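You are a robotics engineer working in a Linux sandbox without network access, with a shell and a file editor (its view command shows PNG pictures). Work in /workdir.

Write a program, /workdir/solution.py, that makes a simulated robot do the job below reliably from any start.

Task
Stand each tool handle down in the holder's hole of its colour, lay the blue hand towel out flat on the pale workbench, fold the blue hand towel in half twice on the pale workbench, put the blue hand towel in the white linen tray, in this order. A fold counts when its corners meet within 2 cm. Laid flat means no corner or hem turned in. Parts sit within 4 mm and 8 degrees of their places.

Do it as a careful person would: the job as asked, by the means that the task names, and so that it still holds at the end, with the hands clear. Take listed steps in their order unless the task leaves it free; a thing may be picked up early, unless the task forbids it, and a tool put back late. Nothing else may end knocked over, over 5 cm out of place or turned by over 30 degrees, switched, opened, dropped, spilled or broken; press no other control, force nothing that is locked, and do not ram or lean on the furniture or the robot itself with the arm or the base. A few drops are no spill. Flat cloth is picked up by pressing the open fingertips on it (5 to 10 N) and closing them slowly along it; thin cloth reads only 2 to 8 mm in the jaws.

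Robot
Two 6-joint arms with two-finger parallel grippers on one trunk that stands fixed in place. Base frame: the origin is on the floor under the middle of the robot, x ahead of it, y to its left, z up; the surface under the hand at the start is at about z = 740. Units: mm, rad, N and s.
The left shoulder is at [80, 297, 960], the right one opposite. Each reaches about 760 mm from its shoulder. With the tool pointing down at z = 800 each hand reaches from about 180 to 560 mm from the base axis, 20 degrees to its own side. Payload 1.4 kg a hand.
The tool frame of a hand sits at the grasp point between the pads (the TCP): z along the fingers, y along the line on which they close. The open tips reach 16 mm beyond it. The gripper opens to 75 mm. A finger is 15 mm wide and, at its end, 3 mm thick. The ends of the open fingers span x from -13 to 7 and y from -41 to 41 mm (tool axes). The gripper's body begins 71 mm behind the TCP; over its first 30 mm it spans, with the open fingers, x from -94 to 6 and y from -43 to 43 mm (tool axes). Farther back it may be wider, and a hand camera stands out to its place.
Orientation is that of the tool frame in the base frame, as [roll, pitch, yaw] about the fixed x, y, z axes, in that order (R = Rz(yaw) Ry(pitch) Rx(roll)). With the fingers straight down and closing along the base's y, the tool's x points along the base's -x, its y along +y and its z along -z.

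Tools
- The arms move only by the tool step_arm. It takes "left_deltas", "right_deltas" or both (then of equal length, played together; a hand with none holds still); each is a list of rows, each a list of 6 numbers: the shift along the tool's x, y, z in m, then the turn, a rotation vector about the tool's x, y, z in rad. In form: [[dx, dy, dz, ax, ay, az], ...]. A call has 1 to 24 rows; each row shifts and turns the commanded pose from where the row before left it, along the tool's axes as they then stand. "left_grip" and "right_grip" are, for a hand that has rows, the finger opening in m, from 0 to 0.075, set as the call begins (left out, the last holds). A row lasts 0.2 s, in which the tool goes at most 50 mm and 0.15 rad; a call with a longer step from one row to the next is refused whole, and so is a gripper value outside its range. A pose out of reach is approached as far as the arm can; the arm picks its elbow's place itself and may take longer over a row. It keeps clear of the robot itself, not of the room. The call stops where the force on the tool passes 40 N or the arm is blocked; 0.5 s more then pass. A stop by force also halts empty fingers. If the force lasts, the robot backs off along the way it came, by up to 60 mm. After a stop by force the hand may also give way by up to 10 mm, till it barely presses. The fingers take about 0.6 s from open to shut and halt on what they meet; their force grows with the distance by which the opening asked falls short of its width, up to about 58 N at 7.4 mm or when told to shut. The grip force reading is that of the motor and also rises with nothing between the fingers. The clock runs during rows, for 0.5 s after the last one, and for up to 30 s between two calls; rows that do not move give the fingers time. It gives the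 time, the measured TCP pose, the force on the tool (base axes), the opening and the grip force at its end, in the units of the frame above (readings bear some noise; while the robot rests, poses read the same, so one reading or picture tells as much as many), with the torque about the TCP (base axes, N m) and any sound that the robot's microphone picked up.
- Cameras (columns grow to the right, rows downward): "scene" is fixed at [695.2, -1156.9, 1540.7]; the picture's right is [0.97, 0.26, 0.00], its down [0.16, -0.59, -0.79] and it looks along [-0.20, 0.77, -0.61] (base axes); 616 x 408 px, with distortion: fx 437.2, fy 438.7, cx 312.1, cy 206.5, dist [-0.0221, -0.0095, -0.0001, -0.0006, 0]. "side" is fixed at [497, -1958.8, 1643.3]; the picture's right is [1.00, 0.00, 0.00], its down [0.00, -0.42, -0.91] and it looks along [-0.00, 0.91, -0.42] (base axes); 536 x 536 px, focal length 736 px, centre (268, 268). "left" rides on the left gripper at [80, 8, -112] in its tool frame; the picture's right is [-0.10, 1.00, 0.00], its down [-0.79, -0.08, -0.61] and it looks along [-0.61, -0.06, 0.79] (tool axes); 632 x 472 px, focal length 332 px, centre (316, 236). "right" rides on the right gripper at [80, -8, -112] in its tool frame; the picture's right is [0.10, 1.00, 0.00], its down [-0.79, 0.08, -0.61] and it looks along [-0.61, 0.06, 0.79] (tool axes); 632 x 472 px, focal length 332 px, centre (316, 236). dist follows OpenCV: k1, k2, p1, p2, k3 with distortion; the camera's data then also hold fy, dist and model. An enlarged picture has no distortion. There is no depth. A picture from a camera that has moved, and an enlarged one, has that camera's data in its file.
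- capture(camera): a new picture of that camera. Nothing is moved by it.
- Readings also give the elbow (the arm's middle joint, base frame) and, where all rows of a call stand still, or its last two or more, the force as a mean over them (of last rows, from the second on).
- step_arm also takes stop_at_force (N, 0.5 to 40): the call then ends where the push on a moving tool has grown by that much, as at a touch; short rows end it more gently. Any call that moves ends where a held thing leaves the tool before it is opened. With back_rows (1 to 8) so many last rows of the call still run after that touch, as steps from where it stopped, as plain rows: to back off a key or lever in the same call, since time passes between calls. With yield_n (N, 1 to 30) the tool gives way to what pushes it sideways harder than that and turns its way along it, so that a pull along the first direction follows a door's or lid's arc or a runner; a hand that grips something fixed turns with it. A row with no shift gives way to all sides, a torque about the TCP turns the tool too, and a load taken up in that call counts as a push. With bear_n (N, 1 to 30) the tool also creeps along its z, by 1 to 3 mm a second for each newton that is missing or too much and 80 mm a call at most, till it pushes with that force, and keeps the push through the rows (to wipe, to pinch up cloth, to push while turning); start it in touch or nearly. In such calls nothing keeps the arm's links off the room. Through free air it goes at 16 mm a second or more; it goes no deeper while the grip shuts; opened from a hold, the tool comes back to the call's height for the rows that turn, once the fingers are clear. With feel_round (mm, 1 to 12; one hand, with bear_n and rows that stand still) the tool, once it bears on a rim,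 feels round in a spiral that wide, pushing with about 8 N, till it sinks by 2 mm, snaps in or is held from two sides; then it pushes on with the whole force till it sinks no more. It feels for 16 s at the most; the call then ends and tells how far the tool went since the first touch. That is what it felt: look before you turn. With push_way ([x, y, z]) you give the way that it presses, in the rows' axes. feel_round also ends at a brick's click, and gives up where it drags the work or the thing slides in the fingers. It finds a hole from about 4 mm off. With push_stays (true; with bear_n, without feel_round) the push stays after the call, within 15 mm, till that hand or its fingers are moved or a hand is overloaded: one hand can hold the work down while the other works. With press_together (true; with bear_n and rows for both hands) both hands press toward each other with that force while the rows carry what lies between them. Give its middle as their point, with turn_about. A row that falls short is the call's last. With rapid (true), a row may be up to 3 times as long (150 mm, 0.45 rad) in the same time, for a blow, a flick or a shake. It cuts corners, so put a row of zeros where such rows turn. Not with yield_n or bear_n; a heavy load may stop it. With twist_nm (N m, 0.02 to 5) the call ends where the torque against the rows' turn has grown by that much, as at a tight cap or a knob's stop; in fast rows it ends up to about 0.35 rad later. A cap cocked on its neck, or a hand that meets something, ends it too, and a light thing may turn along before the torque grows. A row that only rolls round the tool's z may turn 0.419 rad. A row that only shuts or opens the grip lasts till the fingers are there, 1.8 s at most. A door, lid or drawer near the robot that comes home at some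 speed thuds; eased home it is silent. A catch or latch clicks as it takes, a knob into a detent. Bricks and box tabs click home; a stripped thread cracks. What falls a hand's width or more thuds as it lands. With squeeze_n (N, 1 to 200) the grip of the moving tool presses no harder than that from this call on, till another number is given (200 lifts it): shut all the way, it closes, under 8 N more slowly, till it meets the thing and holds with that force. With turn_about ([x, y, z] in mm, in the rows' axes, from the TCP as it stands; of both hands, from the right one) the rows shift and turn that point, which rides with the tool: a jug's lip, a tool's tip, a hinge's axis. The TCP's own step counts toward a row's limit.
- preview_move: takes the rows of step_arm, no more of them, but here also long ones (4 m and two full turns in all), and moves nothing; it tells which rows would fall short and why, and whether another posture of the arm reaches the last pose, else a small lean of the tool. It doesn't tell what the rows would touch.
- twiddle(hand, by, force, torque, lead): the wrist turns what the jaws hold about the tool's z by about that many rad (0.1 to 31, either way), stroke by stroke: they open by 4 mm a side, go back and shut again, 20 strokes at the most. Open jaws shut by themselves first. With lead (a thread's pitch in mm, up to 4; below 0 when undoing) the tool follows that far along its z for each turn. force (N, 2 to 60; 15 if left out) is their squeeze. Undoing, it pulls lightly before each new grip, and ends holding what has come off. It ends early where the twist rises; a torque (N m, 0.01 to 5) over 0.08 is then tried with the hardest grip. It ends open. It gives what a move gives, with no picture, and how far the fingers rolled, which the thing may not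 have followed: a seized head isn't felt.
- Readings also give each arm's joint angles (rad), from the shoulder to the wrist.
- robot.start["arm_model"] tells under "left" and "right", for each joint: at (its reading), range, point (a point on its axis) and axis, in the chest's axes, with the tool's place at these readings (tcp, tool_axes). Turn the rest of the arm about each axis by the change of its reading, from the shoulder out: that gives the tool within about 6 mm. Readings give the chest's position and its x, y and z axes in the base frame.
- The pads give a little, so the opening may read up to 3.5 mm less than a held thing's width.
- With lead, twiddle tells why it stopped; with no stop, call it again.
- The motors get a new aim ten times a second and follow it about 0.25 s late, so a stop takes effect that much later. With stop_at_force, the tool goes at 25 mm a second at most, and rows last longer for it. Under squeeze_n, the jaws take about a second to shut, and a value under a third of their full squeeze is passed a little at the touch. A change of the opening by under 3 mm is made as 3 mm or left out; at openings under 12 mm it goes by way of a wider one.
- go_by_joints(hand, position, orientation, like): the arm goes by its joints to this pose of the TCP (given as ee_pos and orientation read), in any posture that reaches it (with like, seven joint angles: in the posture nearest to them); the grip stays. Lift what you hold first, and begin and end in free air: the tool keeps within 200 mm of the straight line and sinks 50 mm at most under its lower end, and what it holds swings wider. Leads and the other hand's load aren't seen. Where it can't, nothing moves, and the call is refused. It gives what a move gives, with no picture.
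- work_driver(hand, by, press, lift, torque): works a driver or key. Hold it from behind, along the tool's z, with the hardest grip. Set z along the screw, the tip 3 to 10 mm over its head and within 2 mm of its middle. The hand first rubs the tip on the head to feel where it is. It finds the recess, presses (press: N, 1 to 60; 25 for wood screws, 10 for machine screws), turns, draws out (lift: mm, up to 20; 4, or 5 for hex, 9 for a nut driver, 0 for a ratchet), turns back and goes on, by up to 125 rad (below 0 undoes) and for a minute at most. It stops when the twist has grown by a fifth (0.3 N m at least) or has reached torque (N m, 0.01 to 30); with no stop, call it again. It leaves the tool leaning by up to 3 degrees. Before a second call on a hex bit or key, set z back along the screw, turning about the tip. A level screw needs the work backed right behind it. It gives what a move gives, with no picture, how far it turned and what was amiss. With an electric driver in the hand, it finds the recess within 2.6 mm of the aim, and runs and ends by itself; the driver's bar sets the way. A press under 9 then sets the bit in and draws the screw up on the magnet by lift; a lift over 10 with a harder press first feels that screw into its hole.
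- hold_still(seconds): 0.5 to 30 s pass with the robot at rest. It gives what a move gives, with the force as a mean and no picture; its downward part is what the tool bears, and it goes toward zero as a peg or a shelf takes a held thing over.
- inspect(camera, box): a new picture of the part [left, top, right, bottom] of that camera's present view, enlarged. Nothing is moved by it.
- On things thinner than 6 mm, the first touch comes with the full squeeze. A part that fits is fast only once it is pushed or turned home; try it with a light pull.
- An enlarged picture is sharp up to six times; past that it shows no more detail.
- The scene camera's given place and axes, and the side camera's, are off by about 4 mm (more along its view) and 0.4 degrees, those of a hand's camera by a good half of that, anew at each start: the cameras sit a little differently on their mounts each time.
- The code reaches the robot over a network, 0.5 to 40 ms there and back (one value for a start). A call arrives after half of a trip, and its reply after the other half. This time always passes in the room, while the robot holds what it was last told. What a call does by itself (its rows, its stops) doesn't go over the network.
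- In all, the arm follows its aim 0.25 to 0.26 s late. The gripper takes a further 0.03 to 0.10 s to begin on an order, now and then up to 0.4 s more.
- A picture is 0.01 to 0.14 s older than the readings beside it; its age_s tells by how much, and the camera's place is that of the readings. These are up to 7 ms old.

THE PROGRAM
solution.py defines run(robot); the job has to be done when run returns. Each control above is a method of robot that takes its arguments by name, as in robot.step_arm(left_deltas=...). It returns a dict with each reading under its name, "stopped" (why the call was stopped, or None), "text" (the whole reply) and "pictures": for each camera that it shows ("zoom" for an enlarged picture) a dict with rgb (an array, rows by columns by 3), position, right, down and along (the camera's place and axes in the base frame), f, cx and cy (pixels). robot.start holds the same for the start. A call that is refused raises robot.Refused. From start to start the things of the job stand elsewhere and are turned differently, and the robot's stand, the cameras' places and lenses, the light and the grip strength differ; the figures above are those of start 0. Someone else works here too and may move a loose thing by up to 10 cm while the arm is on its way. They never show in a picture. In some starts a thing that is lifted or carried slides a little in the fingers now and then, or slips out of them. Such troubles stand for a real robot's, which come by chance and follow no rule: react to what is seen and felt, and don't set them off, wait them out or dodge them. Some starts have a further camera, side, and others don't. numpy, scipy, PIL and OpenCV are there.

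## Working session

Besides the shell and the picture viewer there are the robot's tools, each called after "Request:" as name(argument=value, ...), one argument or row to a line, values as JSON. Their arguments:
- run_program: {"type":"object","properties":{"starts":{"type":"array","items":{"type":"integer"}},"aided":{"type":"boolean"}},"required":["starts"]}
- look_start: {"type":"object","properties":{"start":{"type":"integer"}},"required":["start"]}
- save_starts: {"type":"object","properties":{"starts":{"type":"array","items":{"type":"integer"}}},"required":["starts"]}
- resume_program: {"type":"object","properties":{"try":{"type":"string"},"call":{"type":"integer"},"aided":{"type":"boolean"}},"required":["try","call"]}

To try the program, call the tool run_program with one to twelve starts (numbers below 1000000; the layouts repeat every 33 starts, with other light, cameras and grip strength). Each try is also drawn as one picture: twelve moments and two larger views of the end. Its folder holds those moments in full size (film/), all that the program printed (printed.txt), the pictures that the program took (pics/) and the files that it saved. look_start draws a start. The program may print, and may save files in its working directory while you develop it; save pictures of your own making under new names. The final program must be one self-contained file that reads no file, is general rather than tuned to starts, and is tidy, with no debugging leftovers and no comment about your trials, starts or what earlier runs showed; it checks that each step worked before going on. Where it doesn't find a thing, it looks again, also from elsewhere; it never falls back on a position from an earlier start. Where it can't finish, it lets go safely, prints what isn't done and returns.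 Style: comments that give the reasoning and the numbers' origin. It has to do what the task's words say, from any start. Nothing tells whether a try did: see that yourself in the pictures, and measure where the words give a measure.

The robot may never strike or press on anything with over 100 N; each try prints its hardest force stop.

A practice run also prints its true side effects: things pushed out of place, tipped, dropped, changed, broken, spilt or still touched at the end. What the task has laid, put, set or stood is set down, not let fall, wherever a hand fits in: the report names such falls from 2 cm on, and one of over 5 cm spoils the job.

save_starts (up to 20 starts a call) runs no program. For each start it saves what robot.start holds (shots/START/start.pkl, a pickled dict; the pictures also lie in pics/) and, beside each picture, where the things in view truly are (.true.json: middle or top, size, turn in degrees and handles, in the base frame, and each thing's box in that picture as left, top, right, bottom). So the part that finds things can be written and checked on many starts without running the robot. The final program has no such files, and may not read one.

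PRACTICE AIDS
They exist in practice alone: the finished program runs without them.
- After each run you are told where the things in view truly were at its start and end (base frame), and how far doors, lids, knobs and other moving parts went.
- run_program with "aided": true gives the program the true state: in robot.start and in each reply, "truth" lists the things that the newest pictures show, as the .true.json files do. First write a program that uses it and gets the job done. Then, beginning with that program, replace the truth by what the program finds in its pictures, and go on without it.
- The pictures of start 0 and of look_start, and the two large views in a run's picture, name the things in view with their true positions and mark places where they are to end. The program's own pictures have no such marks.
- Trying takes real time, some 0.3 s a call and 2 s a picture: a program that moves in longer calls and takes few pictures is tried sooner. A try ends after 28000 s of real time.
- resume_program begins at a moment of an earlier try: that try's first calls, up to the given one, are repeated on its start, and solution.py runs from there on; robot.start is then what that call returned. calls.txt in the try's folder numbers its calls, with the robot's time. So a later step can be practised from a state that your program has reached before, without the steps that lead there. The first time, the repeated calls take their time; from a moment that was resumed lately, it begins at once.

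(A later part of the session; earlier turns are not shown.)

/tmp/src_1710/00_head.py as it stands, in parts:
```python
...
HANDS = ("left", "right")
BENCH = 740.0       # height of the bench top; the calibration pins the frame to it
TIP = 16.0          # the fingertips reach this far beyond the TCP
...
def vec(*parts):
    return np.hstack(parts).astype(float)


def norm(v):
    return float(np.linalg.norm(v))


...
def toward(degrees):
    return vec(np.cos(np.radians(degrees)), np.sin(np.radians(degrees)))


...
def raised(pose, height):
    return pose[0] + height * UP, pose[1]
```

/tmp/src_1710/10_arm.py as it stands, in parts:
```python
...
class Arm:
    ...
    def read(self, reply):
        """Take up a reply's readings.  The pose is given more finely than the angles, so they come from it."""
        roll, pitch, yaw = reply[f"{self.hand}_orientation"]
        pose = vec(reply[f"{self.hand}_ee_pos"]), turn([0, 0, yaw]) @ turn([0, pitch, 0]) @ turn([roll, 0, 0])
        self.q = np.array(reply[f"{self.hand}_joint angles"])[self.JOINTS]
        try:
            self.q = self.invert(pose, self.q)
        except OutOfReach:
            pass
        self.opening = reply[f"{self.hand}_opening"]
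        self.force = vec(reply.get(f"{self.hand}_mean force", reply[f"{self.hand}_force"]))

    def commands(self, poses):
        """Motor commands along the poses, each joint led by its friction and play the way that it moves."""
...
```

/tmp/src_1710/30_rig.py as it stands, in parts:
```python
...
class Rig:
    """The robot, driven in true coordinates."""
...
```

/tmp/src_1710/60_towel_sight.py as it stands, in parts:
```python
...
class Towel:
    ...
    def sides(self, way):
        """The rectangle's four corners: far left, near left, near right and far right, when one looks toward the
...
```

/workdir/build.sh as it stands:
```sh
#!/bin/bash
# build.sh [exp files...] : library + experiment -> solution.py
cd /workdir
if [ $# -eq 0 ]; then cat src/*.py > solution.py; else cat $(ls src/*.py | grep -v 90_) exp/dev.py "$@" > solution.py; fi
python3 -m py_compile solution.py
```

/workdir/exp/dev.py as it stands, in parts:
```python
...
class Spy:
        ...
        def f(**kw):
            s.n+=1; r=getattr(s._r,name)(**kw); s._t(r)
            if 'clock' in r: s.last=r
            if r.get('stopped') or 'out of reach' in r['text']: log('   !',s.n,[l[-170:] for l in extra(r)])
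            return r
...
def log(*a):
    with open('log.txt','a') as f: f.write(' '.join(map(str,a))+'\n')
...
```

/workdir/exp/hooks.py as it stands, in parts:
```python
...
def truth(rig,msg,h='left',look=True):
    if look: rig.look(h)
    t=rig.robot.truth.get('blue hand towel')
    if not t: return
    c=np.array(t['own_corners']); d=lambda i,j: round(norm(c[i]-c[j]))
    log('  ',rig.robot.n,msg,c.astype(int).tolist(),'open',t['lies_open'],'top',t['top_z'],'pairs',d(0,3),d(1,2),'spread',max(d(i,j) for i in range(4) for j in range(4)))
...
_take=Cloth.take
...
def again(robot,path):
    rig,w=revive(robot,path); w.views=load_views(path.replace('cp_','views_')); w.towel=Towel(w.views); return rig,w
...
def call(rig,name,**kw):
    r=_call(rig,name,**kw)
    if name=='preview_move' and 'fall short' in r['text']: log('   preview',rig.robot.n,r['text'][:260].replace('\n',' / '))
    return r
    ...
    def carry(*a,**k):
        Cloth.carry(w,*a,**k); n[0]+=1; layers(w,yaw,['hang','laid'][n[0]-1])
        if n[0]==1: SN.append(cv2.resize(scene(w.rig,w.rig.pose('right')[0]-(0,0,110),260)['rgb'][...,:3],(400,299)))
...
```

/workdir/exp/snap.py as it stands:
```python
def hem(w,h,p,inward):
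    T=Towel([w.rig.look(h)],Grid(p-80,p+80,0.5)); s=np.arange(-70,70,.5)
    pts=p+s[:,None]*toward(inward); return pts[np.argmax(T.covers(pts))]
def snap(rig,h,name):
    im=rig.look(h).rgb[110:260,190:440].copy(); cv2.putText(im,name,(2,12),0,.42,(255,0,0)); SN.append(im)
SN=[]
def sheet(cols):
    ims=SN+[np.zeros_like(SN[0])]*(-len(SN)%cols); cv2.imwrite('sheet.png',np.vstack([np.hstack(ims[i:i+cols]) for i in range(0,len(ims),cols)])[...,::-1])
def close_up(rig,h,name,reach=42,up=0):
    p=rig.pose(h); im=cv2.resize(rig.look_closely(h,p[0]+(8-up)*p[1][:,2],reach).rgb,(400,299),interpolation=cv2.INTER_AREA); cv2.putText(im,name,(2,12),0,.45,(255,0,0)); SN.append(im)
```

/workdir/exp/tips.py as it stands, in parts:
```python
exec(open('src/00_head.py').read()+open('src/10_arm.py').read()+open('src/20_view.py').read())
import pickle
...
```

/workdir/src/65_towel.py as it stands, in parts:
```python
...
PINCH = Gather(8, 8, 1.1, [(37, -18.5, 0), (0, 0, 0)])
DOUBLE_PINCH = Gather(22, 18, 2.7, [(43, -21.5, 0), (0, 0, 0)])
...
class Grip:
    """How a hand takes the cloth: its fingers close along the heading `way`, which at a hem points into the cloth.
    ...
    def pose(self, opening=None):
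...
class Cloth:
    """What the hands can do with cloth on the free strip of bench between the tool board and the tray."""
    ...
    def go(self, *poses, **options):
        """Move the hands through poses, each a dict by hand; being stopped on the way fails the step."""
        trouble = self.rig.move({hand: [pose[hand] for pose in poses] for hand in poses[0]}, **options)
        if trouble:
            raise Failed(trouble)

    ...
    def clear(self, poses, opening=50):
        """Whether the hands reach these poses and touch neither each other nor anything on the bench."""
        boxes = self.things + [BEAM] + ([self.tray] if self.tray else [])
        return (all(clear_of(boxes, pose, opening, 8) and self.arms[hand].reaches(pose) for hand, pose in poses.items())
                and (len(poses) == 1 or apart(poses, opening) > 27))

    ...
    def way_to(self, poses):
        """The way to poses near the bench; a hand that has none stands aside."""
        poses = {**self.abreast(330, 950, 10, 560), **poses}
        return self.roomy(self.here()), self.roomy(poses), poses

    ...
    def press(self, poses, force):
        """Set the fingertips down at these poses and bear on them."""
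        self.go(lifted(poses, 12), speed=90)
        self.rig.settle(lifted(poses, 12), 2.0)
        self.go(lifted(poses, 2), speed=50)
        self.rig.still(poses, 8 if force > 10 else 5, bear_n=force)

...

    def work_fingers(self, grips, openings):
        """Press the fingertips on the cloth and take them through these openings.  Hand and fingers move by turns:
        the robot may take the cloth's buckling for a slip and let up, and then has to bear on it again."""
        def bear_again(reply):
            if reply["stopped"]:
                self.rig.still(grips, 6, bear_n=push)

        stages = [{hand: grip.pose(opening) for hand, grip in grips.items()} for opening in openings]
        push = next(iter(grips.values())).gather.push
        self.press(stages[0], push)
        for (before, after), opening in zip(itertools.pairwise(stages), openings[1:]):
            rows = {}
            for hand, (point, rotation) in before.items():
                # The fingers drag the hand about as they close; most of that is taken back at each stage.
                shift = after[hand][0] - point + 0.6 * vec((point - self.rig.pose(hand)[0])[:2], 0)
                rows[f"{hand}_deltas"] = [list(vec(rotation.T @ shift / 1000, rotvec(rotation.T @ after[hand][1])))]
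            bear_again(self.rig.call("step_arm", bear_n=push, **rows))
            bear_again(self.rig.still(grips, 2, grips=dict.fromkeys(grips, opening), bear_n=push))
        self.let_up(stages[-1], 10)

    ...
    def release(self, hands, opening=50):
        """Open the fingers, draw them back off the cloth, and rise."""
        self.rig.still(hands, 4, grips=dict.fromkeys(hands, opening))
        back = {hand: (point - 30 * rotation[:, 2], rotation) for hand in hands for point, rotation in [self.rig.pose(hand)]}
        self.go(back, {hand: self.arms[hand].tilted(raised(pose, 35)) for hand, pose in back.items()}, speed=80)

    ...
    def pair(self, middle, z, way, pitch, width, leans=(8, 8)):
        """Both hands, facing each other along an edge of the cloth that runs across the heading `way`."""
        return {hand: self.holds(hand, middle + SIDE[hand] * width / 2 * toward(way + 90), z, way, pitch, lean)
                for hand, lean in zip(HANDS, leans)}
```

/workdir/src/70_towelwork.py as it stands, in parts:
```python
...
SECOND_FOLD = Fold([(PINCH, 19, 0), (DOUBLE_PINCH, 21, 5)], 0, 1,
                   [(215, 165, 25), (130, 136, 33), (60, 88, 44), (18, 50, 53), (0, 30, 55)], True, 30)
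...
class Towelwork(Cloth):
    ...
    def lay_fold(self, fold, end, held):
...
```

```bash
cd /workdir && cat src/60_towel_sight.py src/45_room.py; ./lg.sh 132 260 | grep -v " taken \|^ *tray\| preview \|out of reach\|left the tool" | head -150
```

```text
# ---------------------------------------------------------------- seeing the towel

CLOTH = BENCH + 2.0     # top of one layer of the towel
TABLE = Grid((120, -760), (860, 480), 1.0)
# Sizes measured in pictures.
TOWEL = vec(472, 294)
TRAY, TRAY_RIM, TRAY_FLOOR = vec(320, 225), BENCH + 30, BENCH + 4


def bluish(rgb):
    """The towel has 1.6 times as much blue as red, wood 0.6 and white or grey things at most 1.1.
    Its blurred border is taken up to where it is half wood."""
    red, green, blue = channels(rgb)
    return grown((blue > 1.25 * red) & (blue > 1.04 * green), 2) & (blue > 0.95 * red)


def blackish(rgb):
    """The robot's own dark grey."""
    return (rgb.max(axis=2) < 75) & (np.ptp(rgb, axis=2) < 12)


def silhouette(views, colour, grid, z):
    """Which cells of the level plane z have that colour, and which are seen at all.  What stands up covers too
    much in a slanting view, never too little: so one view of something else there decides."""
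    inside, outside = np.zeros(grid.shape, bool), np.zeros(grid.shape, bool)
    places = grid.places().astype(np.float32)
    for view in views:
        mask = colour(view.rgb)
        seen = view.plan_mask(grid, z, ~grown(shrunk(blackish(view.rgb) & ~mask, 2), 4))
        seen &= np.linalg.norm(places - view.position[:2].astype(np.float32), axis=2) < 1.9 * (view.position[2] - z)
        mask = view.plan_mask(grid, z, mask)
        inside |= seen & mask
        outside |= seen & ~mask
    return inside & ~outside, inside | outside


def bench_edge(views, limit):
    """The x of the bench's near edge, for y up to `limit`.  The bench's grain runs along that edge and the floor's
    boards run across it, so the floor is three times as streaky along y."""
    grid = Grid((BEAM.half[1], limit - 550), (400, limit), 1.5)
    streaks, counts = np.zeros((2, grid.shape[0]))
    for view in views:
        plan, seen = view.plan(grid)
        seen, grey = shrunk(seen & woody(plan), 1), np.log(plan[..., 1] + 8.0)
        seen = seen[:, 2:] & seen[:, :-2]
        streaks += (np.minimum(np.abs(grey[:, 2:] - grey[:, :-2]), 0.1) * seen).sum(axis=1)
        counts += seen.sum(axis=1)
    rows = np.flatnonzero(counts > 50)
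    streaks, before = streaks[rows] / counts[rows], np.arange(1, len(rows))
    step = np.cumsum(streaks - streaks.mean())[:-1] / np.sqrt(before * before[::-1])
    return grid.low[0] + grid.step * rows[step.argmax()]


def find_tray(views):
    """The large white rectangle on the bench, or None."""
    grid = Grid((120, -860), (860, 480), 2.0)
    white = silhouette(views, whitish, grid, TRAY_RIM)[0]
    for patch in patches(grown(shrunk(shrunk(grown(white, 3), 3), 8), 8), 0.3 * TRAY.prod() / grid.step ** 2):
        middle, size, degrees = cv2.minAreaRect(grid.place(outline(patch)).astype(np.float32))
        if np.abs(sorted(size) - TRAY[::-1]).max() < 25:
            return Box(middle, wrap(2 * (degrees + (90 if size[1] > size[0] else 0))) / 2, *TRAY, TRAY_RIM)
    return None


def rim(mask, grid):
    """The outline of a mask as points 1 mm apart, anticlockwise."""
    points = ndimage.gaussian_filter1d(grid.place(outline(mask)), 1.5 / grid.step, axis=0, mode="wrap")
    if cv2.contourArea(points.astype(np.float32), oriented=True) < 0:
        points = points[::-1]
    points = np.vstack([points, points[:1]])
    along = np.r_[0, np.cumsum(np.linalg.norm(np.diff(points, axis=0), axis=1))]
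    return np.column_stack([np.interp(np.arange(along[-1]), along, points[:, k]) for k in range(2)])


class Corner:
    """A place where the outline juts out."""

    def __init__(self, points, index):
        self.index = index
        self.point = points[index]
        around = np.roll(points, -index, axis=0)
        (a, self.ahead, rough_a), (b, self.behind, rough_b) = fit_line(around[5:36]), fit_line(around[:-36:-1][4:])
        self.angle = np.degrees(np.arctan2(cross(self.ahead, self.behind), self.ahead @ self.behind)) % 360
        self.inward = toward(heading(self.ahead) + self.angle / 2)
        # The towel's own corner is square and sharp, with straight hems; a fold's is blunt or round.
        apex = a + self.ahead * cross(b - a, self.behind) / max(cross(self.ahead, self.behind), 0.1)
        self.flaw = abs(self.angle - 90) / 20 + max(norm(apex - self.point) - 2, 0) / 3 + (rough_a + rough_b) / 2
        if self.flaw < 1:
            self.point = apex


def corners_of(points):
    """The corners along an outline."""
    ahead, behind = np.roll(points, -22, axis=0) - points, np.roll(points, 22, axis=0) - points
    angle = np.degrees(np.arctan2(cross(ahead, behind), (ahead * behind).sum(axis=1))) % 360
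    sharpest = (angle == ndimage.minimum_filter1d(angle, 51, mode="wrap")) & (angle < 140)
    return [Corner(points, index) for index in np.flatnonzero(sharpest)]


class Towel:
    """The towel as it lies, from views of it."""

    def __init__(self, views, grid=TABLE, z=CLOTH):
        blue, seen = silhouette(views, bluish, grid, z)
        # Gaps between the views count as towel where it lies all round them.
        found = patches(blue | (~seen & shrunk(grown(blue, 12 / grid.step), 12 / grid.step)), 2000 / grid.step ** 2)
        if not found:
            raise Failed("the towel is not in sight")
        self.grid, self.mask = grid, ndimage.binary_fill_holes(found[0])
        self.area = self.mask.sum() * grid.step ** 2
        self.rim = rim(self.mask, grid)
        self.middle = grid.places()[self.mask].mean(axis=0)
        self.corners = corners_of(self.rim)

    def border(self, place, way):
        """Where a line toward the heading `way` enters the towel near this place."""
        line = place + np.arange(-30, 30, 0.5)[:, None] * toward(way)
        return line[np.argmax(self.grid.sample(self.mask, line))]

    def rectangle(self):
        """The rectangle that most of the outline follows, and how far the outline strays from it at worst."""
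        middle, size, degrees = cv2.minAreaRect(self.rim.astype(np.float32))
        box = Box(middle, wrap(2 * (degrees + (90 if size[1] > size[0] else 0))) / 2, max(size), min(size), CLOTH)

        def strays(x):
            return Box(x[:2], *x[2:], CLOTH).distance(self.rim)

        x = optimize.least_squares(strays, vec(box.middle, box.yaw, 2 * box.half), loss="cauchy", f_scale=3).x
        return Box(x[:2], *x[2:], CLOTH), np.abs(strays(x)).max()

    def sides(self, way):
        """The rectangle's four corners: far left, near left, near right and far right, when one looks toward the
        heading `way`.  The hems may be bowed, so each corner comes from the stretches right beside it."""
        box = self.rectangle()[0]
        quarters = round(wrap(way - box.yaw) / 90)
        box = Box(box.middle, box.yaw + 90 * quarters, *(2 * np.roll(box.half, quarters)), CLOTH)
        corners = []
        for signs in np.array([(1, 1), (-1, 1), (-1, -1), (1, -1)]):
            inward = box.half - signs * ((self.rim - box.middle) @ box.axes.T)
            beside = (np.abs(inward) < 20) & (np.abs(inward[:, ::-1] - 33) < 18)
            offsets = [np.median(inward[beside[:, axis], axis]) if beside[:, axis].any() else 0 for axis in range(2)]
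            corners.append(box.middle + signs * (box.half - offsets) @ box.axes)
        return corners


# ---------------------------------------------------------------- keeping clear of things

class Box:
    """A thing standing on the bench: its middle, the heading of its length, its size and the height of its top."""

    def __init__(self, middle, yaw, length, width, top):
        self.middle, self.yaw, self.half, self.top = vec(middle)[:2], yaw, vec(length, width) / 2, top
        self.axes = np.array([toward(yaw), toward(yaw + 90)])

    def distance(self, points):
        """In plan; negative inside."""
        return (np.abs((np.asarray(points)[..., :2] - self.middle) @ self.axes.T) - self.half).max(axis=-1)

    def corners(self):
        return self.middle + (self.half * [[1, 1], [-1, 1], [-1, -1], [1, -1]]) @ self.axes


BEAM = Box((0, 0), 90, 900, 300, 885)       # the robot's own shoulder beam


def hand_points(pose, opening):
    """Points on the skin of a gripper.  A finger is a wedge, upright on the camera's side and slanting on the other."""
    finger = opening / 2
    # Slices across the tool's z: z, x from, x to, half the width.
    slices = np.array([(TIP, -10, 6, finger + 3), (-10, -35, 6, finger + 12), (-45, -94, 6, max(finger + 25, 43)),
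                       (-100, -94, 6, 45), (-170, -80, -10, 35)])
    points = [vec(x0 + (x1 - x0) * u, half * v, z)
              for a, b in itertools.pairwise(slices) for z, x0, x1, half in np.linspace(a, b, 4)
              for u in np.linspace(0, 1, 5) for v in (-1, 0, 1)]
    camera = [vec(103 + dx, y, -130 + dz) for dx, dz in ((16, 0), (-16, 0), (0, 16), (0, -16)) for y in (-20, 20)]
    return pose[0] + np.array(points + camera) @ pose[1].T


def clear_of(boxes, pose, opening, margin=2.0):
    points = hand_points(pose, opening)
    return not any(np.any((box.distance(points) < margin) & (points[:, 2] < box.top + margin)) for box in boxes)


def apart(poses, opening):
    """The gap between the two grippers."""
    left, right = (hand_points(poses[hand], opening) for hand in HANDS)
    return np.linalg.norm(left[:, None] - right, axis=2).min()
== 132_start633
edge 189.0 limit 186.03102281934719 tray (([ 443.5, -530.2]), -5.1173095703125)
 34 [[438, -85], [466, -171, 789], [339, -222], [176, -31, 734]] open 0.35 top 802.0 pairs 268 145 spread 327
 53 [[438, -86], [465, -169, 789], [240, -154], [355, 114]] open 0.36 top 792.0 pairs 217 231 spread 307
 take [(([349., 101.]), -41, -90.0, 8), (([ 247., -139.]), -11, 90.0, 8)]
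 fingers 31.3@11/30.7@11 23.5@11/25.5@11 17.7@12/18.0@11 11.3@11/10.7@11 4.1@11/2.0@11
 held [2.9, 2.0]
 95 [[692, 132], [694, -160], [228, -165], [227, 130]] open 0.98 top 754.0 pairs 465 466 spread 551
 115 [[692, 132], [694, -160], [228, -165], [227, 130]] open 0.98 top 754.0 pairs 465 466 spread 551
 take [(([458., 115.]), 0, -90.0, 8), (([ 464., -147.]), 0, 90.0, 8)]
 fingers 29.3@9/29.6@9 24.4@10/24.1@10 17.7@10/18.3@10 11.9@11/11.6@11 2.0@11/2.6@10
 held [2.0, 2.3]
 147 laid [-9 -3 0] [-7 -4 0] pitch [-10, 10] elbow [1.83, 0.58] F [2, 7]
 159 [[230, -75], [480, -233], [479, -241], [228, -84]] open 0.51 top 756.0 pairs 9 8 spread 299
 aim left along -1.7 inward 8.0
 take [(([468., 15.]), -32, -90.0, 8)]
 fingers 29.3@8 23.5@9 18.0@10 12.2@9 1.7@10
 held [1.7]
 aim right along -0.3 inward 1.5
 take [(([ 373., -148.]), -32, 90.0, 18)]
 fingers 37.1@23 29.3@22 24.1@23 17.4@24 12.2@22 3.5@24
 held [3.5]
 hang x [-11 -10 -9 -5] z [15 14 20 42]
 211 laid [-12 -1 -1] [-5 -6 0] [-28 -12 0] pitch [53, 50] elbow [2.41, 2.76] F [2, 3]
 223 [[514, -145], [509, -151], [487, -157], [502, -146]] open 0.27 top 764.0 pairs 12 23 spread 30
 228 tray [[514, -145], [509, -151], [487, -157], [502, -146]] open 0.27 top 764.0 pairs 12 23 spread 30
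 take [(([ 452., -156.]), 89, 270.0, 8)]
 fingers 59.4@15 53.1@16 45.8@14 40.3@15 33.3@16 28.4@16 21.8@14 16.8@17 11.0@14 8.1@14
 held [7.8]
 263 held along [-18. -15. -20. -11.] across [48. 62. 55. 37.] z [-10. 1. -4. -11.] spread 28
 266 hang along [ -7. -9. -13. -2.] across [52. 65. 60. 39.] z [-21. -13. -11. -14.] spread 27
 271 laid along [-23. -21. -22. -13.] across [48. 62. 57. 36.] z [-26. -19. -14. -18.] spread 27
 278 tray [[327, -605], [314, -592], [321, -571], [328, -594]] open 0.27 top 769.0 pairs 11 22 spread 35
PRINT left over []
== 132_start644
edge 175.5 limit 187.04344262940396 tray (([ 392.3, -443.1]), -18.434951782226562)
 34 [[438, -85], [466, -171, 789], [339, -223], [176, -31, 734]] open 0.35 top 802.0 pairs 268 145 spread 327
 53 [[438, -88], [465, -169, 789], [268, -170], [337, 113]] open 0.34 top 792.0 pairs 225 203 spread 313
 take [(([324., 101.]), -31, -90.0, 8), (([ 262., -153.]), 2, 90.0, 8)]
 fingers 31.0@10/31.2@12 25.3@10/23.4@10 17.4@11/18.3@12 12.2@10/12.2@10 3.4@10/3.8@11
 held [1.9, 2.2]
 98 [[704, 128], [707, -163], [243, -172], [239, 125]] open 1.0 top 755.0 pairs 465 464 spread 550
 116 [[704, 128], [707, -163], [235, -172], [230, 124]] open 1.0 top 747.0 pairs 474 472 spread 557
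 take [(([458., 111.]), 1, -90.0, 8), (([ 466., -151.]), 1, 90.0, 8)]
 fingers 29.5@8/29.2@9 23.7@9/24.4@11 17.8@10/17.7@10 12.2@10/12.0@10 2.7@10/2.5@11
 held [2.7, 2.5]
 146 laid [-6 1 0] [-5 -3 0] pitch [-10, 10] elbow [1.75, 0.76] F [2, 7]
 158 [[241, -76], [490, -231], [490, -237], [237, -81]] open 0.51 top 755.0 pairs 6 6 spread 297
 aim left along 0.0 inward 11.5
 take [(([470., 18.]), -31, -90.0, 8)]
 fingers 30.1@9 24.4@8 17.8@9 12.2@10 4.3@10
 held [1.6]
 aim right along -2.1 inward 6.5
 take [(([ 377., -140.]), -31, 90.0, 18)]
 fingers 35.9@23 30.1@24 24.6@24 17.8@24 13.7@24 4.6@25
 held [2.7]
 hang x [-2 -1 12 29] z [21 18 21 26]
 213 laid [-14 -3 0] [1 1 2] [-6 -1 4] pitch [54, 50] elbow [2.33, 2.77] F [3, 3]
 225 [[528, -139], [529, -137], [521, -139], [514, -142]] open 0.26 top 764.0 pairs 14 8 spread 16
 230 tray [[528, -139], [529, -137], [521, -139], [514, -142]] open 0.26 top 764.0 pairs 14 8 spread 16
 take [(([ 461., -144.]), 93, 270.0, 8)]
 fingers 59.4@15 51.1@16 45.8@1 40.6@14 33.9@15 28.3@17 23.2@17 16.6@13 14.2@15 8.2@16
 held [7.2]
 264 held along [-16. -12. -14. -13.] across [50. 67. 67. 61.] z [-19. -10. -4. -2.] spread 23
 267 hang along [-12. -15. -22. -19.] across [34. 52. 51. 46.] z [-56. -38. -34. -32.] spread 30
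 272 laid along [-15. -9. -14. -12.] across [31. 52. 52. 45.] z [-38. -18. -12. -14.] spread 33
 279 tray [[290, -473], [288, -472], [288, -461], [290, -456]] open 0.24 top 771.0 pairs 17 11 spread 17
PRINT left over []
== 132_start653
edge 232.5 limit 133.82818794387663 tray (([ 414.4, -511.7]), -1.3219757080078125)
 35 [[488, -135], [516, -221, 789], [389, -272], [226, -81, 734]] open 0.35 top 802.0 pairs 268 145 spread 327
 60 [[488, -138], [516, -219, 789], [287, -193], [397, 58]] open 0.35 top 793.0 pairs 216 235 spread 305
 take [(([392., 42.]), -22, -90.0, 8), (([ 289., -180.]), -12, 90.0, 8)]
 fingers 31.1@9/31.1@10 25.2@9/24.9@10 19.3@10/18.5@11 13.2@10/12.9@11 3.9@10/2.2@12
 held [2.2, 2.2]
 104 [[719, 69], [717, -221], [255, -221], [256, 76]] open 0.97 top 757.0 pairs 463 462 spread 548
 127 [[719, 69], [717, -221], [243, -219], [244, 74]] open 0.99 top 750.0 pairs 475 474 spread 557
 take [(([478., 57.]), -1, -90.0, 8), (([ 480., -207.]), -1, 90.0, 8)]
 fingers 31.1@8/31.1@9 24.4@9/24.4@10 18.8@11/18.8@10 12.9@10/12.9@11 2.2@10/2.2@10
 held [2.2, 2.2]
 156 laid [-9 0 0] [-7 -4 2] pitch [-9, 12] elbow [1.74, 0.74] F [1, 8]
 169 [[255, -82], [504, -238], [503, -246], [250, -90]] open 0.51 top 758.0 pairs 9 8 spread 297
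 aim left along -0.6 inward 5.0
 take [(([488., 9.]), -32, -90.0, 8)]
 fingers 31.1@8 25.2@8 18.8@9 12.9@9 2.0@11
 held [2.0]
 aim right along -0.9 inward 2.0
 take [(([ 393., -154.]), -32, 90.0, 18)]
 fingers 37.0@22 30.2@24 25.2@23 18.8@24 13.2@24 4.2@24
 held [3.6]
 hang x [-5 -4 8 22] z [23 24 25 28]
 225 laid [-13 -4 0] [-1 0 2] [-4 -1 7] pitch [53, 50] elbow [2.18, 2.87] F [2, 4]
 238 [[522, -200], [522, -200], [519, -201], [510, -204]] open 0.26 top 761.0 pairs 13 6 spread 13
 244 tray [[522, -200], [522, -200], [519, -201], [510, -204]] open 0.26 top 761.0 pairs 13 6 spread 13
 take [(([ 458., -203.]), 90, 270.0, 8)]
 fingers 59.1@15 51.8@16 47.3@1 40.9@15 34.7@16 28.8@16 23.0@17 17.1@17 9.8@17 6.2@16
 held [34.4]
PRINT EXC RuntimeError('out of time') [('main', 2010), ('run', 1732), ('stow', 1690), ('lift_stack', 1673), ('take', 1936), ('close_up', 1919), ('look_closely', 470), ('call4', 2000)]
== 132_start655
edge 178.5 limit 237.57536319288795 tray (([ 426., -433.]), 0.0)
 34 [[438, -35], [466, -121, 789], [339, -173], [176, 19, 734]] open 0.35 top 802.0 pairs 268 145 spread 327
 53 [[438, -37], [465, -119, 789], [252, -112], [337, 165]] open 0.36 top 792.0 pairs 226 218 spread 315
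 take [(([326., 154.]), -35, -90.0, 8), (([248., -94.]), -3, 90.0, 8)]
 ! 62 ['stops so far: 1, the hardest at 40 N', 'stopped in row 1 (right hand): the force on the tool passed its limit at 40 N (the readings are from after the stop)']
 held [37.0, 37.0]
PRINT the towel: stopped in row 1 (right hand): the force on the tool passed its limit at 40 N (the readings are from after the stop)
 76 [[438, -37], [465, -119, 789], [253, -112], [337, 165]] open 0.36 top 792.0 pairs 226 217 spread 315
 take [(([326., 153.]), -37, -90.0, 8), (([249., -94.]), -2, 90.0, 8)]
 fingers 31.0@11/31.0@10 25.2@10/24.8@9 18.5@12/18.5@11 13.0@11/13.2@10 2.2@11/2.5@12
 held [2.2, 2.5]
 119 [[702, 174], [702, -116], [236, -120], [235, 175]] open 1.0 top 754.0 pairs 467 466 spread 551
 139 [[702, 174], [702, -116], [229, -120], [230, 175]] open 1.0 top 748.0 pairs 472 473 spread 557
 take [(([458., 161.]), 0, -90.0, 8), (([ 462., -103.]), 0, 90.0, 8)]
 fingers 29.0@9/29.2@9 25.5@9/23.5@9 18.5@10/19.2@10 11.2@10/12.8@10 2.8@10/1.5@11
 held [2.8, 1.5]
 170 laid [-6 1 0] [-7 -1 0] pitch [-10, 17] elbow [1.96, 0.67] F [3, 3]
 182 [[238, -27], [487, -184], [484, -190], [234, -31]] open 0.5 top 756.0 pairs 6 7 spread 296
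 aim left along -0.1 inward 9.0
 take [(([469., 65.]), -33, -90.0, 8)]
 fingers 29.2@9 23.2@10 17.8@10 11.5@9 2.5@10
 held [2.2]
 aim right along -1.7 inward 2.0
 take [(([370., -95.]), -33, 90.0, 18)]
 fingers 36.5@22 29.2@23 25.5@24 19.0@23 13.0@22 3.5@24
 held [3.5]
 hang x [-20 -11 1 4] z [26 26 24 47]
 235 laid [-14 -2 1] [ 2 -1 2] [-19 -11 1] pitch [54, 51] elbow [2.57, 2.56] F [2, 2]
 247 [[525, -102], [527, -103], [506, -112], [512, -104]] open 0.28 top 763.0 pairs 13 23 spread 23
 252 tray [[525, -102], [527, -103], [506, -112], [512, -104]] open 0.28 top 763.0 pairs 13 23 spread 23
 take [(([ 457., -109.]), 86, 270.0, 8)]
 fingers 59.8@15 53.5@16 45.5@13 39.5@15 33.5@14 27.5@15 23.0@1 16.8@13 13.5@15 9.0@15
 held [8.8]
 288 held along [-15. -18. -17. -15.] across [58. 71. 72. 51.] z [-13. -7. -5. -12.] spread 22
 291 hang along [8. 5. 1. 1.] across [50. 61. 61. 40.] z [-32. -31. -28. -19.] spread 25
 296 laid along [-11. -13. -13. -10.] across [47. 58. 56. 37.] z [-35. -35. -32. -21.] spread 25
 303 tray [[331, -509], [326, -505], [325, -487], [330, -496]] open 0.27 top 769.0 pairs 13 18 spread 23
PRINT EXC RuntimeError('out of time') [('main', 2010), ('run', 1717), ('survey', 1929), ('survey', 1328), ('look', 459), ('call4', 2000)]
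== 132_start662
edge 172.5 limit 134.91060179854088 tray (([ 416.6, -438.7]), -5.194427490234375)
 35 [[438, -135], [466, -221, 789], [339, -273], [176, -81, 734]] open 0.35 top 802.0 pairs 268 145 spread 327
 59 [[438, -136], [465, -219, 789], [252, -229], [312, 59]] open 0.37 top 795.0 pairs 232 219 spread 321
 take [(([296., 41.]), -17, -90.0, 8), (([ 243., -214.]), 0, 90.0, 8)]
 fingers 31.0@10/31.4@10 23.0@10/24.3@12 17.6@11/19.2@11 11.5@1/12.5@3 2.2@10/2.2@12
 held [2.2, 2.2]
 104 [[717, 57], [707, -234], [240, -221], [250, 76]] open 0.99 top 753.0 pairs 467 467 spread 552
 128 [[717, 57], [707, -234], [233, -220], [242, 77]] open 1.0 top 746.0 pairs 475 474 spread 559
 take [(([465., 51.]), -2, -82.0, 8), (([ 461., -214.]), -2, 90.0, 8)]
 fingers 31.0@8/31.4@10 25.3@9/24.6@10 18.6@9/19.2@10 11.5@10/11.5@11 1.0@10/2.6@11
 fingers 29.1@8 23.7@9 18.9@9 11.5@11 2.9@10
 held [2.9, 2.6]
```

```bash
cd /workdir && grep CHECKPOINT runs/132_start633/log.txt; sed -n 158,212p runs/132_start633/calls.txt | cut -c1-200; ls -la --time-style=full-iso runs/132_start633 | head -40; nproc
```

```text
CHECKPOINT cal call 24 clock 21.6
CHECKPOINT 01 call 34 clock 48.1
CHECKPOINT 02 call 53 clock 71.7
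CHECKPOINT 03 call 95 clock 134.9
CHECKPOINT 04 call 115 clock 147.4
CHECKPOINT 05 call 159 clock 208.6
CHECKPOINT 06 call 223 clock 284.5
158 208.6 s capture
159 208.6 s capture
160 210.5 s preview_move
161 214.9 s step_arm
162 218.0 s hold_still
163 218.0 s capture
164 218.1 s capture
165 218.2 s capture
166 219.3 s step_arm
167 220.3 s step_arm
168 222.3 s hold_still
169 223.1 s step_arm
170 224.6 s step_arm
171 225.4 s step_arm
172 227.0 s step_arm
173 227.8 s step_arm
174 228.9 s step_arm
175 229.6 s step_arm
176 230.8 s step_arm
177 231.5 s step_arm
178 232.7 s step_arm
179 233.4 s step_arm
180 234.7 s step_arm
181 235.7 s step_arm
182 235.7 s inspect
183 236.5 s step_arm
184 236.6 s capture
185 237.9 s step_arm
186 238.8 s step_arm
187 239.6 s step_arm
188 240.3 s step_arm
189 242.4 s step_arm
190 243.2 s step_arm
191 244.1 s step_arm
192 244.9 s step_arm
193 245.8 s step_arm
194 246.5 s step_arm
195 247.7 s step_arm
196 248.4 s step_arm
197 249.4 s step_arm
198 251.1 s step_arm
199 251.9 s step_arm
200 252.8 s step_arm
201 253.5 s step_arm
202 259.3 s step_arm
203 260.2 s step_arm
204 260.3 s inspect
205 262.5 s step_arm
206 265.0 s step_arm
207 267.6 s hold_still
208 267.6 s capture
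209 269.3 s step_arm
210 272.3 s hold_still
211 272.4 s capture
212 273.9 s step_arm
total 76768
drwxr-xr-x   4 agent agent     4096 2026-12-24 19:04:34.426280485 +0000 .
drwxr-xr-x 204 agent agent     4096 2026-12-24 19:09:09.890290553 +0000 ..
-rw-r--r--   1 agent agent     5654 1970-01-01 00:00:00.000000000 +0000 calls.txt
-rw-r--r--   1 agent agent   301681 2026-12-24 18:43:05.514233376 +0000 chart_01.png
-rw-r--r--   1 agent agent   299335 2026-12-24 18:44:18.090236029 +0000 chart_02.png
-rw-r--r--   1 agent agent   314607 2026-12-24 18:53:04.766255278 +0000 chart_03.png
-rw-r--r--   1 agent agent   312612 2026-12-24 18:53:34.486256365 +0000 chart_04.png
-rw-r--r--   1 agent agent   298624 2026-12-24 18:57:14.178264394 +0000 chart_05.png
-rw-r--r--   1 agent agent   289414 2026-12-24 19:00:33.046271663 +0000 chart_06.png
-rw-r--r--   1 agent agent  2391782 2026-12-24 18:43:05.602233379 +0000 cp_01.pkl
-rw-r--r--   1 agent agent  2391782 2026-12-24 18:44:18.196652854 +0000 cp_02.pkl
-rw-r--r--   1 agent agent  2391782 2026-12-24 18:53:04.783784107 +0000 cp_03.pkl
-rw-r--r--   1 agent agent  2391782 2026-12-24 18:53:34.508966686 +0000 cp_04.pkl
-rw-r--r--   1 agent agent  2391782 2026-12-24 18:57:14.191483401 +0000 cp_05.pkl
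-rw-r--r--   1 agent agent  2391782 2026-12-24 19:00:33.059817058 +0000 cp_06.pkl
-rw-r--r--   1 agent agent  2390293 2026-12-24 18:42:26.256312807 +0000 cp_cal.pkl
drwxr-xr-x   2 agent agent     4096 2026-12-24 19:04:34.306280481 +0000 film
-rw-r--r--   1 agent agent  1736904 1970-01-01 00:00:00.000000000 +0000 film.png
-rw-r--r--   1 agent agent     7198 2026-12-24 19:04:12.010279666 +0000 log.txt
drwxr-xr-x   2 agent agent     4096 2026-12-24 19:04:11.619365641 +0000 pics
-rw-r--r--   1 agent agent        0 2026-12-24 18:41:10.004325172 +0000 printed.txt
-rw-r--r--   1 agent agent  1432142 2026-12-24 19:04:11.830279659 +0000 sheet.png
-rw-r--r--   1 agent agent   106711 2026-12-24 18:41:09.433772696 +0000 solution.py
-rw-r--r--   1 agent agent  5968068 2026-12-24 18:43:05.515923606 +0000 views_01.pkl
-rw-r--r--   1 agent agent  5968068 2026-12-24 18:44:18.098236029 +0000 views_02.pkl
-rw-r--r--   1 agent agent  5968068 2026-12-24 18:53:04.770255279 +0000 views_03.pkl
-rw-r--r--   1 agent agent  5968068 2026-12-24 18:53:34.490590407 +0000 views_04.pkl
-rw-r--r--   1 agent agent  5968068 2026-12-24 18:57:14.182264394 +0000 views_05.pkl
-rw-r--r--   1 agent agent  5968068 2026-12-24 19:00:33.050271663 +0000 views_06.pkl
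-rw-r--r--   1 agent agent 16710360 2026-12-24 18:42:26.274231942 +0000 views_cal.pkl
-rw-r--r--   1 agent agent  2088956 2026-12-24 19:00:43.625370978 +0000 views_t07.pkl
-rw-r--r--   1 agent agent  2088956 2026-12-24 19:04:11.764246792 +0000 views_t08.pkl
2
```

```bash
cd /workdir/runs && for d in $(ls | awk -F_ '$1>=100' ); do s=$(stat -c %Y $d/solution.py 2>/dev/null); e=$(stat -c %Y $d/log.txt 2>/dev/null); echo "$d $(date -u -d @$s +%H:%M:%S) $(date -u -d @$e +%H:%M:%S) $(grep -o "again(robot,'[^']*'" $d/solution.py | head -1) $(wc -l < $d/calls.txt)"; done 2>/dev/null
```

```text
100_start337 10:53:32 10:54:46 again(robot,'094_start337/cp_06' 193
101_start337 11:01:36 11:03:51 again(robot,'094_start337/cp_06' 207
102_start337 11:06:45 11:07:27 again(robot,'094_start337/cp_06' 199
103_start330 11:09:30 11:16:22 again(robot,'094_start330/cp_04' 138
104_start330 11:20:58 11:22:07 again(robot,'094_start330/cp_04' 128
105_start330 11:23:24 11:24:36 again(robot,'094_start330/cp_04' 133
106_start330 11:26:25 11:29:13 again(robot,'094_start330/cp_04' 149
107_start337 11:30:52 11:32:01 again(robot,'094_start337/cp_06' 197
108_start337 11:33:20 11:34:21 again(robot,'094_start337/cp_06' 196
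109_start337 11:35:21 11:37:23 again(robot,'094_start337/cp_06' 202
110_start337 11:38:42 11:41:29 again(robot,'094_start337/cp_06' 206
111_start337 11:42:43 11:46:10 again(robot,'094_start337/cp_06' 206
112_start399 11:48:56 12:01:23  224
112_start404 11:48:54 12:03:51  240
112_start405 11:48:54 12:03:31  232
112_start407 11:48:54 11:53:39  153
113_start399 12:11:08 12:23:43 again(robot,'112_start399/cp_06' 251
114_start399 12:26:08 12:28:45 again(robot,'112_start399/cp_06' 245
115_start399 12:29:56 12:32:02 again(robot,'112_start399/cp_06' 226
116_start399 12:32:58 12:34:58 again(robot,'112_start399/cp_06' 224
117_start404 12:36:59 12:46:42 again(robot,'112_start404/cp_06' 205
118_start404 12:49:55 12:52:58 again(robot,'112_start404/cp_06' 212
119_start408 12:56:33 13:16:02  352
119_start411 12:56:32 13:18:04  406
119_start420 12:56:28 13:10:16  346
120_start405 13:23:06 13:28:33 again(robot,'112_start405/cp_04' 151
121_start405 13:29:57 13:35:28 again(robot,'112_start405/cp_04' 194
122_start440 13:46:58 13:59:01  233
122_start444 13:46:58 14:01:51  282
122_start453 13:46:58 13:56:01  207
123_start444 14:07:26 14:17:39 again(robot,'122_start444/cp_05' 197
124_start444 14:20:08 14:24:15 again(robot,'122_start444/cp_05' 205
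125_start462 14:25:43 14:44:33  273
125_start467 14:25:39 14:42:06  236
125_start470 14:25:40 14:42:23  243
125_start479 14:25:43 14:46:09  357
126_start444 14:53:18 15:11:22 again(robot,'122_start444/cp_05' 356
127_start496 15:21:51 15:48:31  463
127_start497 15:21:53 15:41:51  342
127_start499 15:21:52 15:41:17  328
127_start502 15:21:54 15:40:57  323
127_start515 15:21:53 15:43:28  357
128_start504 15:54:53 16:46:24  484
128_start505 15:54:53 16:53:20  575
128_start508 15:54:54 16:20:06  375
128_start531 15:54:52 16:59:59  633
128_start534 15:54:54 16:26:02  390
129_start600 17:10:17 17:49:51  405
129_start601 17:10:19 17:57:06  516
129_start603 17:10:22 17:57:16  480
129_start610 17:10:24 17:59:31  498
129_start618 17:10:20 18:02:13  544
130_start496 18:13:27 18:32:31 again(robot,'127_start496/cp_06' 271
131_start496 18:35:05 18:39:01 again(robot,'127_start496/cp_06' 269
132_start633 18:41:09 19:04:12  278
132_start644 18:41:09 19:04:45  279
132_start653 18:41:07 19:04:50  295
132_start655 18:41:07 19:05:28  309
132_start662 18:41:10 19:05:34  314
133_start496 19:09:09 19:09:35 again(robot,'127_start496/cp_06' 251
```

```bash
cd /workdir && cp -r src /tmp/src_1915 && python3 - <<'E'
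import re
p='src/10_arm.py'; s=open(p).read()
s=s.replace('''        self.force = vec(reply.get(f"{self.hand}_mean force", reply[f"{self.hand}_force"]))
''','''        self.force = vec(reply.get(f"{self.hand}_mean force", reply[f"{self.hand}_force"]))
        self.moment = vec(reply[f"{self.hand}_moment"])
''')
open(p,'w').write(s)
p='src/65_towel.py'; s=open(p).read()
s=s.replace('''    def work_fingers(self, grips, openings):''','''    def level(self, hand, grip):
        """Rock a pressing hand till both fingers bear alike.  Half a degree out of level, one of them has the whole
        push, which shows as 0.5 N m on the wrist, and the other draws only the upper layer along."""
        arm, axis = self.arms[hand], vec(toward(grip.way - 90), 0)
        sign = np.sign(arm.moment @ axis)
        row = vec(0, 0, 0, np.radians(0.4) * sign * axis @ grip.pose()[1]).tolist()
        for _ in range(10):
            if sign * arm.moment @ axis < 0.12:
                return
            self.rig.call("step_arm", bear_n=grip.gather.push, turn_about=[0, 0, TIP], **{f"{hand}_deltas": [row]})

    def work_fingers(self, grips, openings):''')
s=s.replace('''        self.press(stages[0], push)
        for (before''','''        self.press(stages[0], push)
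        for hand, grip in grips.items():
            if grip.gather is DOUBLE_PINCH:
                self.level(hand, grip)
        for (before''')
open(p,'w').write(s)
E
cat > exp/t87lib.py <<'E'
def run_no():
    import re
    return int(re.search(r'/(\d+)_start',os.getcwd()).group(1)) if re.search(r'/(\d+)_start',os.getcwd()) else -1
TR=[]; WAY=[0]
_call5=Rig.call
def call5(rig,name,**kw):
    r=_call5(rig,name,**kw)
    if name=='step_arm' and 'right_deltas' in kw:
        a=rig.arms['right']; p,R=a.pose; way=WAY[0]; y=R[:,1]*np.sign(R[:2,1]@toward(way)); t=p+16*R[:,2]
        TR.append('%s%.0f:m%.2f/p%.2f/a%.1f/z%.1f/f%.0f,%.0f'%('L' if 'turn_about' in kw else 'G' if 'right_grip' in kw else 'b' if 'bear_n' in kw else '-',a.opening,a.moment[:2]@toward(way-90),np.degrees(np.arcsin(y[2])),(t[:2]-WAY[1])@toward(way),t[2]-740,a.force[:2]@toward(way),a.force[2]))
    return r
Rig.call=call5
def trace(name): log(name,*TR); TR.clear()
E
cat > exp/t87.py <<'E'
def main(robot):
    log('begin',time.time(),os.getcwd())
    rig,w=again(robot,'127_start496/cp_06')
    T=w.towel; c=T.sides(0); 
    g=Grip((c[2]+c[3])/2+(0,35) if run_no()%2 else vec(355,-185),-32,DOUBLE_PINCH,90,18); WAY[:]=g.way,g.place
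    w.go(*w.way_to({'right':raised(g.pose(),40)}),grips={'right':43})
    P={'right':g.pose()}; w.press(P,22); w.level('right',g); trace('level'); log('end',time.time())
E
./build.sh exp/snap.py exp/hooks.py exp/t87lib.py exp/t87.py
```

```text
(no output)
```

Request:
resume_program(
  try="127_start496",
  call=227,
  aided=true,
)

```text
start 496: the program ran to its end; ended at 313 s after 7 calls; force stops 0; side effects: none; picture: runs/134_start496/film.png
truly, at the start (base frame, mm): clay tool holder middle [512.0, 290.0, 771.0], turned -90.0 degrees; red round brush middle [252.0, 295.0, 767.0], turned 135.0 degrees; blue flat brush middle [297.0, 296.0, 767.0], turned 135.0 degrees; green loop tool middle [342.0, 293.0, 767.0], turned 134.0 degrees; yellow ball tool middle [387.0, 295.0, 767.0], turned 139.0 degrees; black paddle tool middle [432.0, 294.0, 767.0], turned 137.0 degrees; blue hand towel middle [371.0, -108.0, 757.0], its own corners [[438.0, -85.0, 741.0], [466.0, -171.0, 789.0], [339.0, -223.0, 741.0], [176.0, -31.0, 734.0]], 35% lying open; pale workbench top [532.0, -100.0, 740.0], turned -90.0 degrees; kit tray top [396.0, -505.0, 744.0], turned -87.0 degrees; tool rest middle [342.0, 324.0, 757.0], turned -90.0 degrees; tool board middle [387.0, 290.0, 744.0], turned -90.0 degrees
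truly, at the end (base frame, mm): clay tool holder middle [512.0, 290.0, 771.0], turned -90.0 degrees; red round brush middle [252.0, 295.0, 767.0], turned 135.0 degrees; blue flat brush middle [297.0, 296.0, 767.0], turned 135.0 degrees; green loop tool middle [342.0, 293.0, 767.0], turned 134.0 degrees; yellow ball tool middle [387.0, 295.0, 767.0], turned 139.0 degrees; black paddle tool middle [432.0, 294.0, 767.0], turned 137.0 degrees; blue hand towel middle [449.0, -33.0, 744.0], its own corners [[517.0, -147.0, 741.0], [518.0, -146.0, 743.0], [516.0, -147.0, 744.0], [510.0, -150.0, 741.0]], 27% lying open; pale workbench top [532.0, -100.0, 740.0], turned -90.0 degrees; kit tray top [396.0, -505.0, 744.0], turned -87.0 degrees; tool rest middle [342.0, 324.0, 757.0], turned -90.0 degrees; tool board middle [387.0, 290.0, 744.0], turned -90.0 degrees; white linen tray middle [396.0, -505.0, 755.0], turned -87.0 degrees; folded teal t-shirt middle [643.0, -401.0, 540.0], turned -89.0 degrees; folded teal t-shirt middle [640.0, -398.0, 519.0], turned -91.0 degrees; shirt board middle [641.0, -400.0, 504.0], turned -90.0 degrees
```

Request:
resume_program(
  try="127_start496",
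  call=227,
  aided=true,
)

```text
start 496: the program ran to its end; ended at 312 s after 5 calls; force stops 0; side effects: kit towel is still touched; picture: runs/135_start496/film.png
truly, at the start (base frame, mm): clay tool holder middle [512.0, 290.0, 771.0], turned -90.0 degrees; red round brush middle [252.0, 295.0, 767.0], turned 135.0 degrees; blue flat brush middle [297.0, 296.0, 767.0], turned 135.0 degrees; green loop tool middle [342.0, 293.0, 767.0], turned 134.0 degrees; yellow ball tool middle [387.0, 295.0, 767.0], turned 139.0 degrees; black paddle tool middle [432.0, 294.0, 767.0], turned 137.0 degrees; blue hand towel middle [371.0, -108.0, 757.0], its own corners [[438.0, -85.0, 741.0], [466.0, -171.0, 789.0], [339.0, -223.0, 741.0], [176.0, -31.0, 734.0]], 35% lying open; pale workbench top [532.0, -100.0, 740.0], turned -90.0 degrees; kit tray top [396.0, -505.0, 744.0], turned -87.0 degrees; tool rest middle [342.0, 324.0, 757.0], turned -90.0 degrees; tool board middle [387.0, 290.0, 744.0], turned -90.0 degrees
truly, at the end (base frame, mm): clay tool holder middle [512.0, 290.0, 771.0], turned -90.0 degrees; red round brush middle [252.0, 295.0, 767.0], turned 135.0 degrees; blue flat brush middle [297.0, 296.0, 767.0], turned 135.0 degrees; green loop tool middle [342.0, 293.0, 767.0], turned 134.0 degrees; yellow ball tool middle [387.0, 295.0, 767.0], turned 139.0 degrees; black paddle tool middle [432.0, 294.0, 767.0], turned 137.0 degrees; blue hand towel middle [455.0, -29.0, 744.0], its own corners [[529.0, -140.0, 741.0], [529.0, -139.0, 743.0], [528.0, -140.0, 744.0], [522.0, -143.0, 741.0]], 26% lying open; pale workbench top [532.0, -100.0, 740.0], turned -90.0 degrees; kit tray top [396.0, -505.0, 744.0], turned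 -87.0 degrees; tool rest middle [342.0, 324.0, 757.0], turned -90.0 degrees; tool board middle [387.0, 290.0, 744.0], turned -90.0 degrees; white linen tray middle [396.0, -505.0, 755.0], turned -87.0 degrees; folded teal t-shirt middle [643.0, -401.0, 540.0], turned -89.0 degrees; folded teal t-shirt middle [640.0, -398.0, 519.0], turned -91.0 degrees; shirt board middle [641.0, -400.0, 504.0], turned -90.0 degrees
```

```bash
cd /workdir; cat runs/134*/log.txt runs/135*/log.txt; cat runs/13[45]*/printed.txt
```

```text
begin 1798139697.6206 /workdir/runs/134_start496
level G43:m-0.02/p0.10/a-1.2/z45.2/f0,2 -43:m-0.02/p-0.23/a-1.0/z15.3/f-0,2 -43:m0.01/p-0.37/a-2.0/z5.0/f1,4 b42:m0.42/p-0.46/a-2.5/z3.3/f-4,19 L42:m0.36/p-0.16/a-2.3/z3.0/f-5,24 L42:m0.28/p-0.00/a-2.5/z3.0/f-5,24 L42:m-0.04/p0.11/a-2.5/z3.0/f-2,24
end 1798139708.2389865
begin 1798139758.3784645 /workdir/runs/135_start496
level G43:m-0.02/p0.11/a-1.0/z45.4/f0,2 -43:m-0.03/p0.36/a0.1/z17.3/f1,2 -43:m0.07/p0.06/a0.4/z9.0/f-1,4 b43:m0.27/p0.20/a4.3/z4.8/f-4,14 L43:m0.11/p0.84/a4.7/z4.8/f-4,19
end 1798139794.5457165
```

```bash
cd /workdir && cat > exp/t88lib.py <<'E'
def trial(robot,shift=0,inset=0,level=True,bias=0,gather=None,lay=True,lean=18):
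    rig,w=again(robot,'132_start633/cp_05'); rig.robot.n=184
    for a in rig.arms.values(): a.read(robot.start); a.command=a.q.copy()
    way=-32.3; half=147
    L=Grip(vec(468,15),way,PINCH,-90,8); g=Grip(vec(373,-148)+shift*toward(way)+inset*toward(way+90),way,gather or DOUBLE_PINCH,90,lean); WAY[:]=way,g.place
    lv=Cloth.level
    def level_(w,h,g):
        if level: lv(w,h,g)
        if bias: w.rig.call('step_arm',bear_n=g.gather.push,turn_about=[0,0,TIP],right_deltas=[vec(0,0,0,np.radians(bias)*vec(toward(way-90),0)@g.pose()[1]).tolist()])
    Cloth.level=level_
    def cs():
        rig.call('capture',camera='right'); return np.array(rig.robot.truth['blue hand towel']['own_corners'])[[3,0,1,2]]
    c0=np.array(rig.robot.truth['blue hand towel']['own_corners'])[[3,0,1,2]] if 'blue hand towel' in rig.robot.truth else cs()
    log('trial shift',shift,'inset',inset,'level',level,'bias',bias,'before along',((c0[:,:2]-g.place)@toward(way)).round(),'across',((c0[:,:2]-g.place)@toward(way+90)).round())
    _take(w,{'right':g}); trace('  '); c1=cs(); log('  opening',rig.arms['right'].opening,'moved along',((c1-c0)[:,:2]@toward(way)).round(),'across',((c1-c0)[:,:2]@toward(way+90)).round())
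    if not lay: return rig,w
    left,right=L.place,g.place; held=norm(left-right)+3,[8,lean]; f=SECOND_FOLD
    w.carry(*[w.pair((left+right)/2,BENCH+z,way,pitch,*held) for z,pitch in ((0.7*half,5),(half+36,20))],speed=120)
    w.lay_fold(f,vec(435,w.y-12)+f.sign*(15-half/2)*toward(f.way),held); w.release(HANDS,f.opening); truth(rig,'end','right')
    return rig,w
E
cat > exp/t88.py <<'E'
def main(robot): trial(robot)
E
./build.sh exp/snap.py exp/hooks.py exp/t87lib.py exp/t88lib.py exp/t88.py
```

```text
(no output)
```

Request:
resume_program(
  try="132_start633",
  call=184,
  aided=true,
)

```text
start 633: the program ran to its end; ended at 279 s after 33 calls; force stops 0; side effects: none; picture: runs/136_start633/film.png
truly, at the start (base frame, mm): clay tool holder middle [512.0, 290.0, 771.0], turned -90.0 degrees; red round brush middle [252.0, 295.0, 767.0], turned 135.0 degrees; blue flat brush middle [297.0, 296.0, 767.0], turned 135.0 degrees; green loop tool middle [342.0, 293.0, 767.0], turned 134.0 degrees; yellow ball tool middle [387.0, 295.0, 767.0], turned 139.0 degrees; black paddle tool middle [432.0, 294.0, 767.0], turned 137.0 degrees; blue hand towel middle [371.0, -108.0, 757.0], its own corners [[438.0, -85.0, 741.0], [466.0, -171.0, 789.0], [339.0, -222.0, 741.0], [176.0, -31.0, 734.0]], 35% lying open; pale workbench top [532.0, -100.0, 740.0], turned -90.0 degrees; kit tray top [437.0, -537.0, 744.0], turned -97.0 degrees; tool rest middle [342.0, 324.0, 757.0], turned -90.0 degrees; tool board middle [387.0, 290.0, 744.0], turned -90.0 degrees
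truly, at the end (base frame, mm): clay tool holder middle [512.0, 290.0, 771.0], turned -90.0 degrees; red round brush middle [252.0, 295.0, 767.0], turned 135.0 degrees; blue flat brush middle [297.0, 296.0, 767.0], turned 135.0 degrees; green loop tool middle [342.0, 293.0, 767.0], turned 134.0 degrees; yellow ball tool middle [387.0, 295.0, 767.0], turned 139.0 degrees; black paddle tool middle [432.0, 294.0, 767.0], turned 137.0 degrees; blue hand towel middle [439.0, -37.0, 744.0], its own corners [[514.0, -148.0, 741.0], [509.0, -153.0, 742.0], [492.0, -157.0, 745.0], [501.0, -150.0, 741.0]], 28% lying open; pale workbench top [532.0, -100.0, 740.0], turned -90.0 degrees; kit tray top [437.0, -537.0, 744.0], turned -97.0 degrees; tool board middle [387.0, 290.0, 744.0], turned -90.0 degrees; tool rest middle [342.0, 324.0, 757.0], turned -90.0 degrees; white linen tray middle [437.0, -537.0, 755.0], turned -97.0 degrees
```

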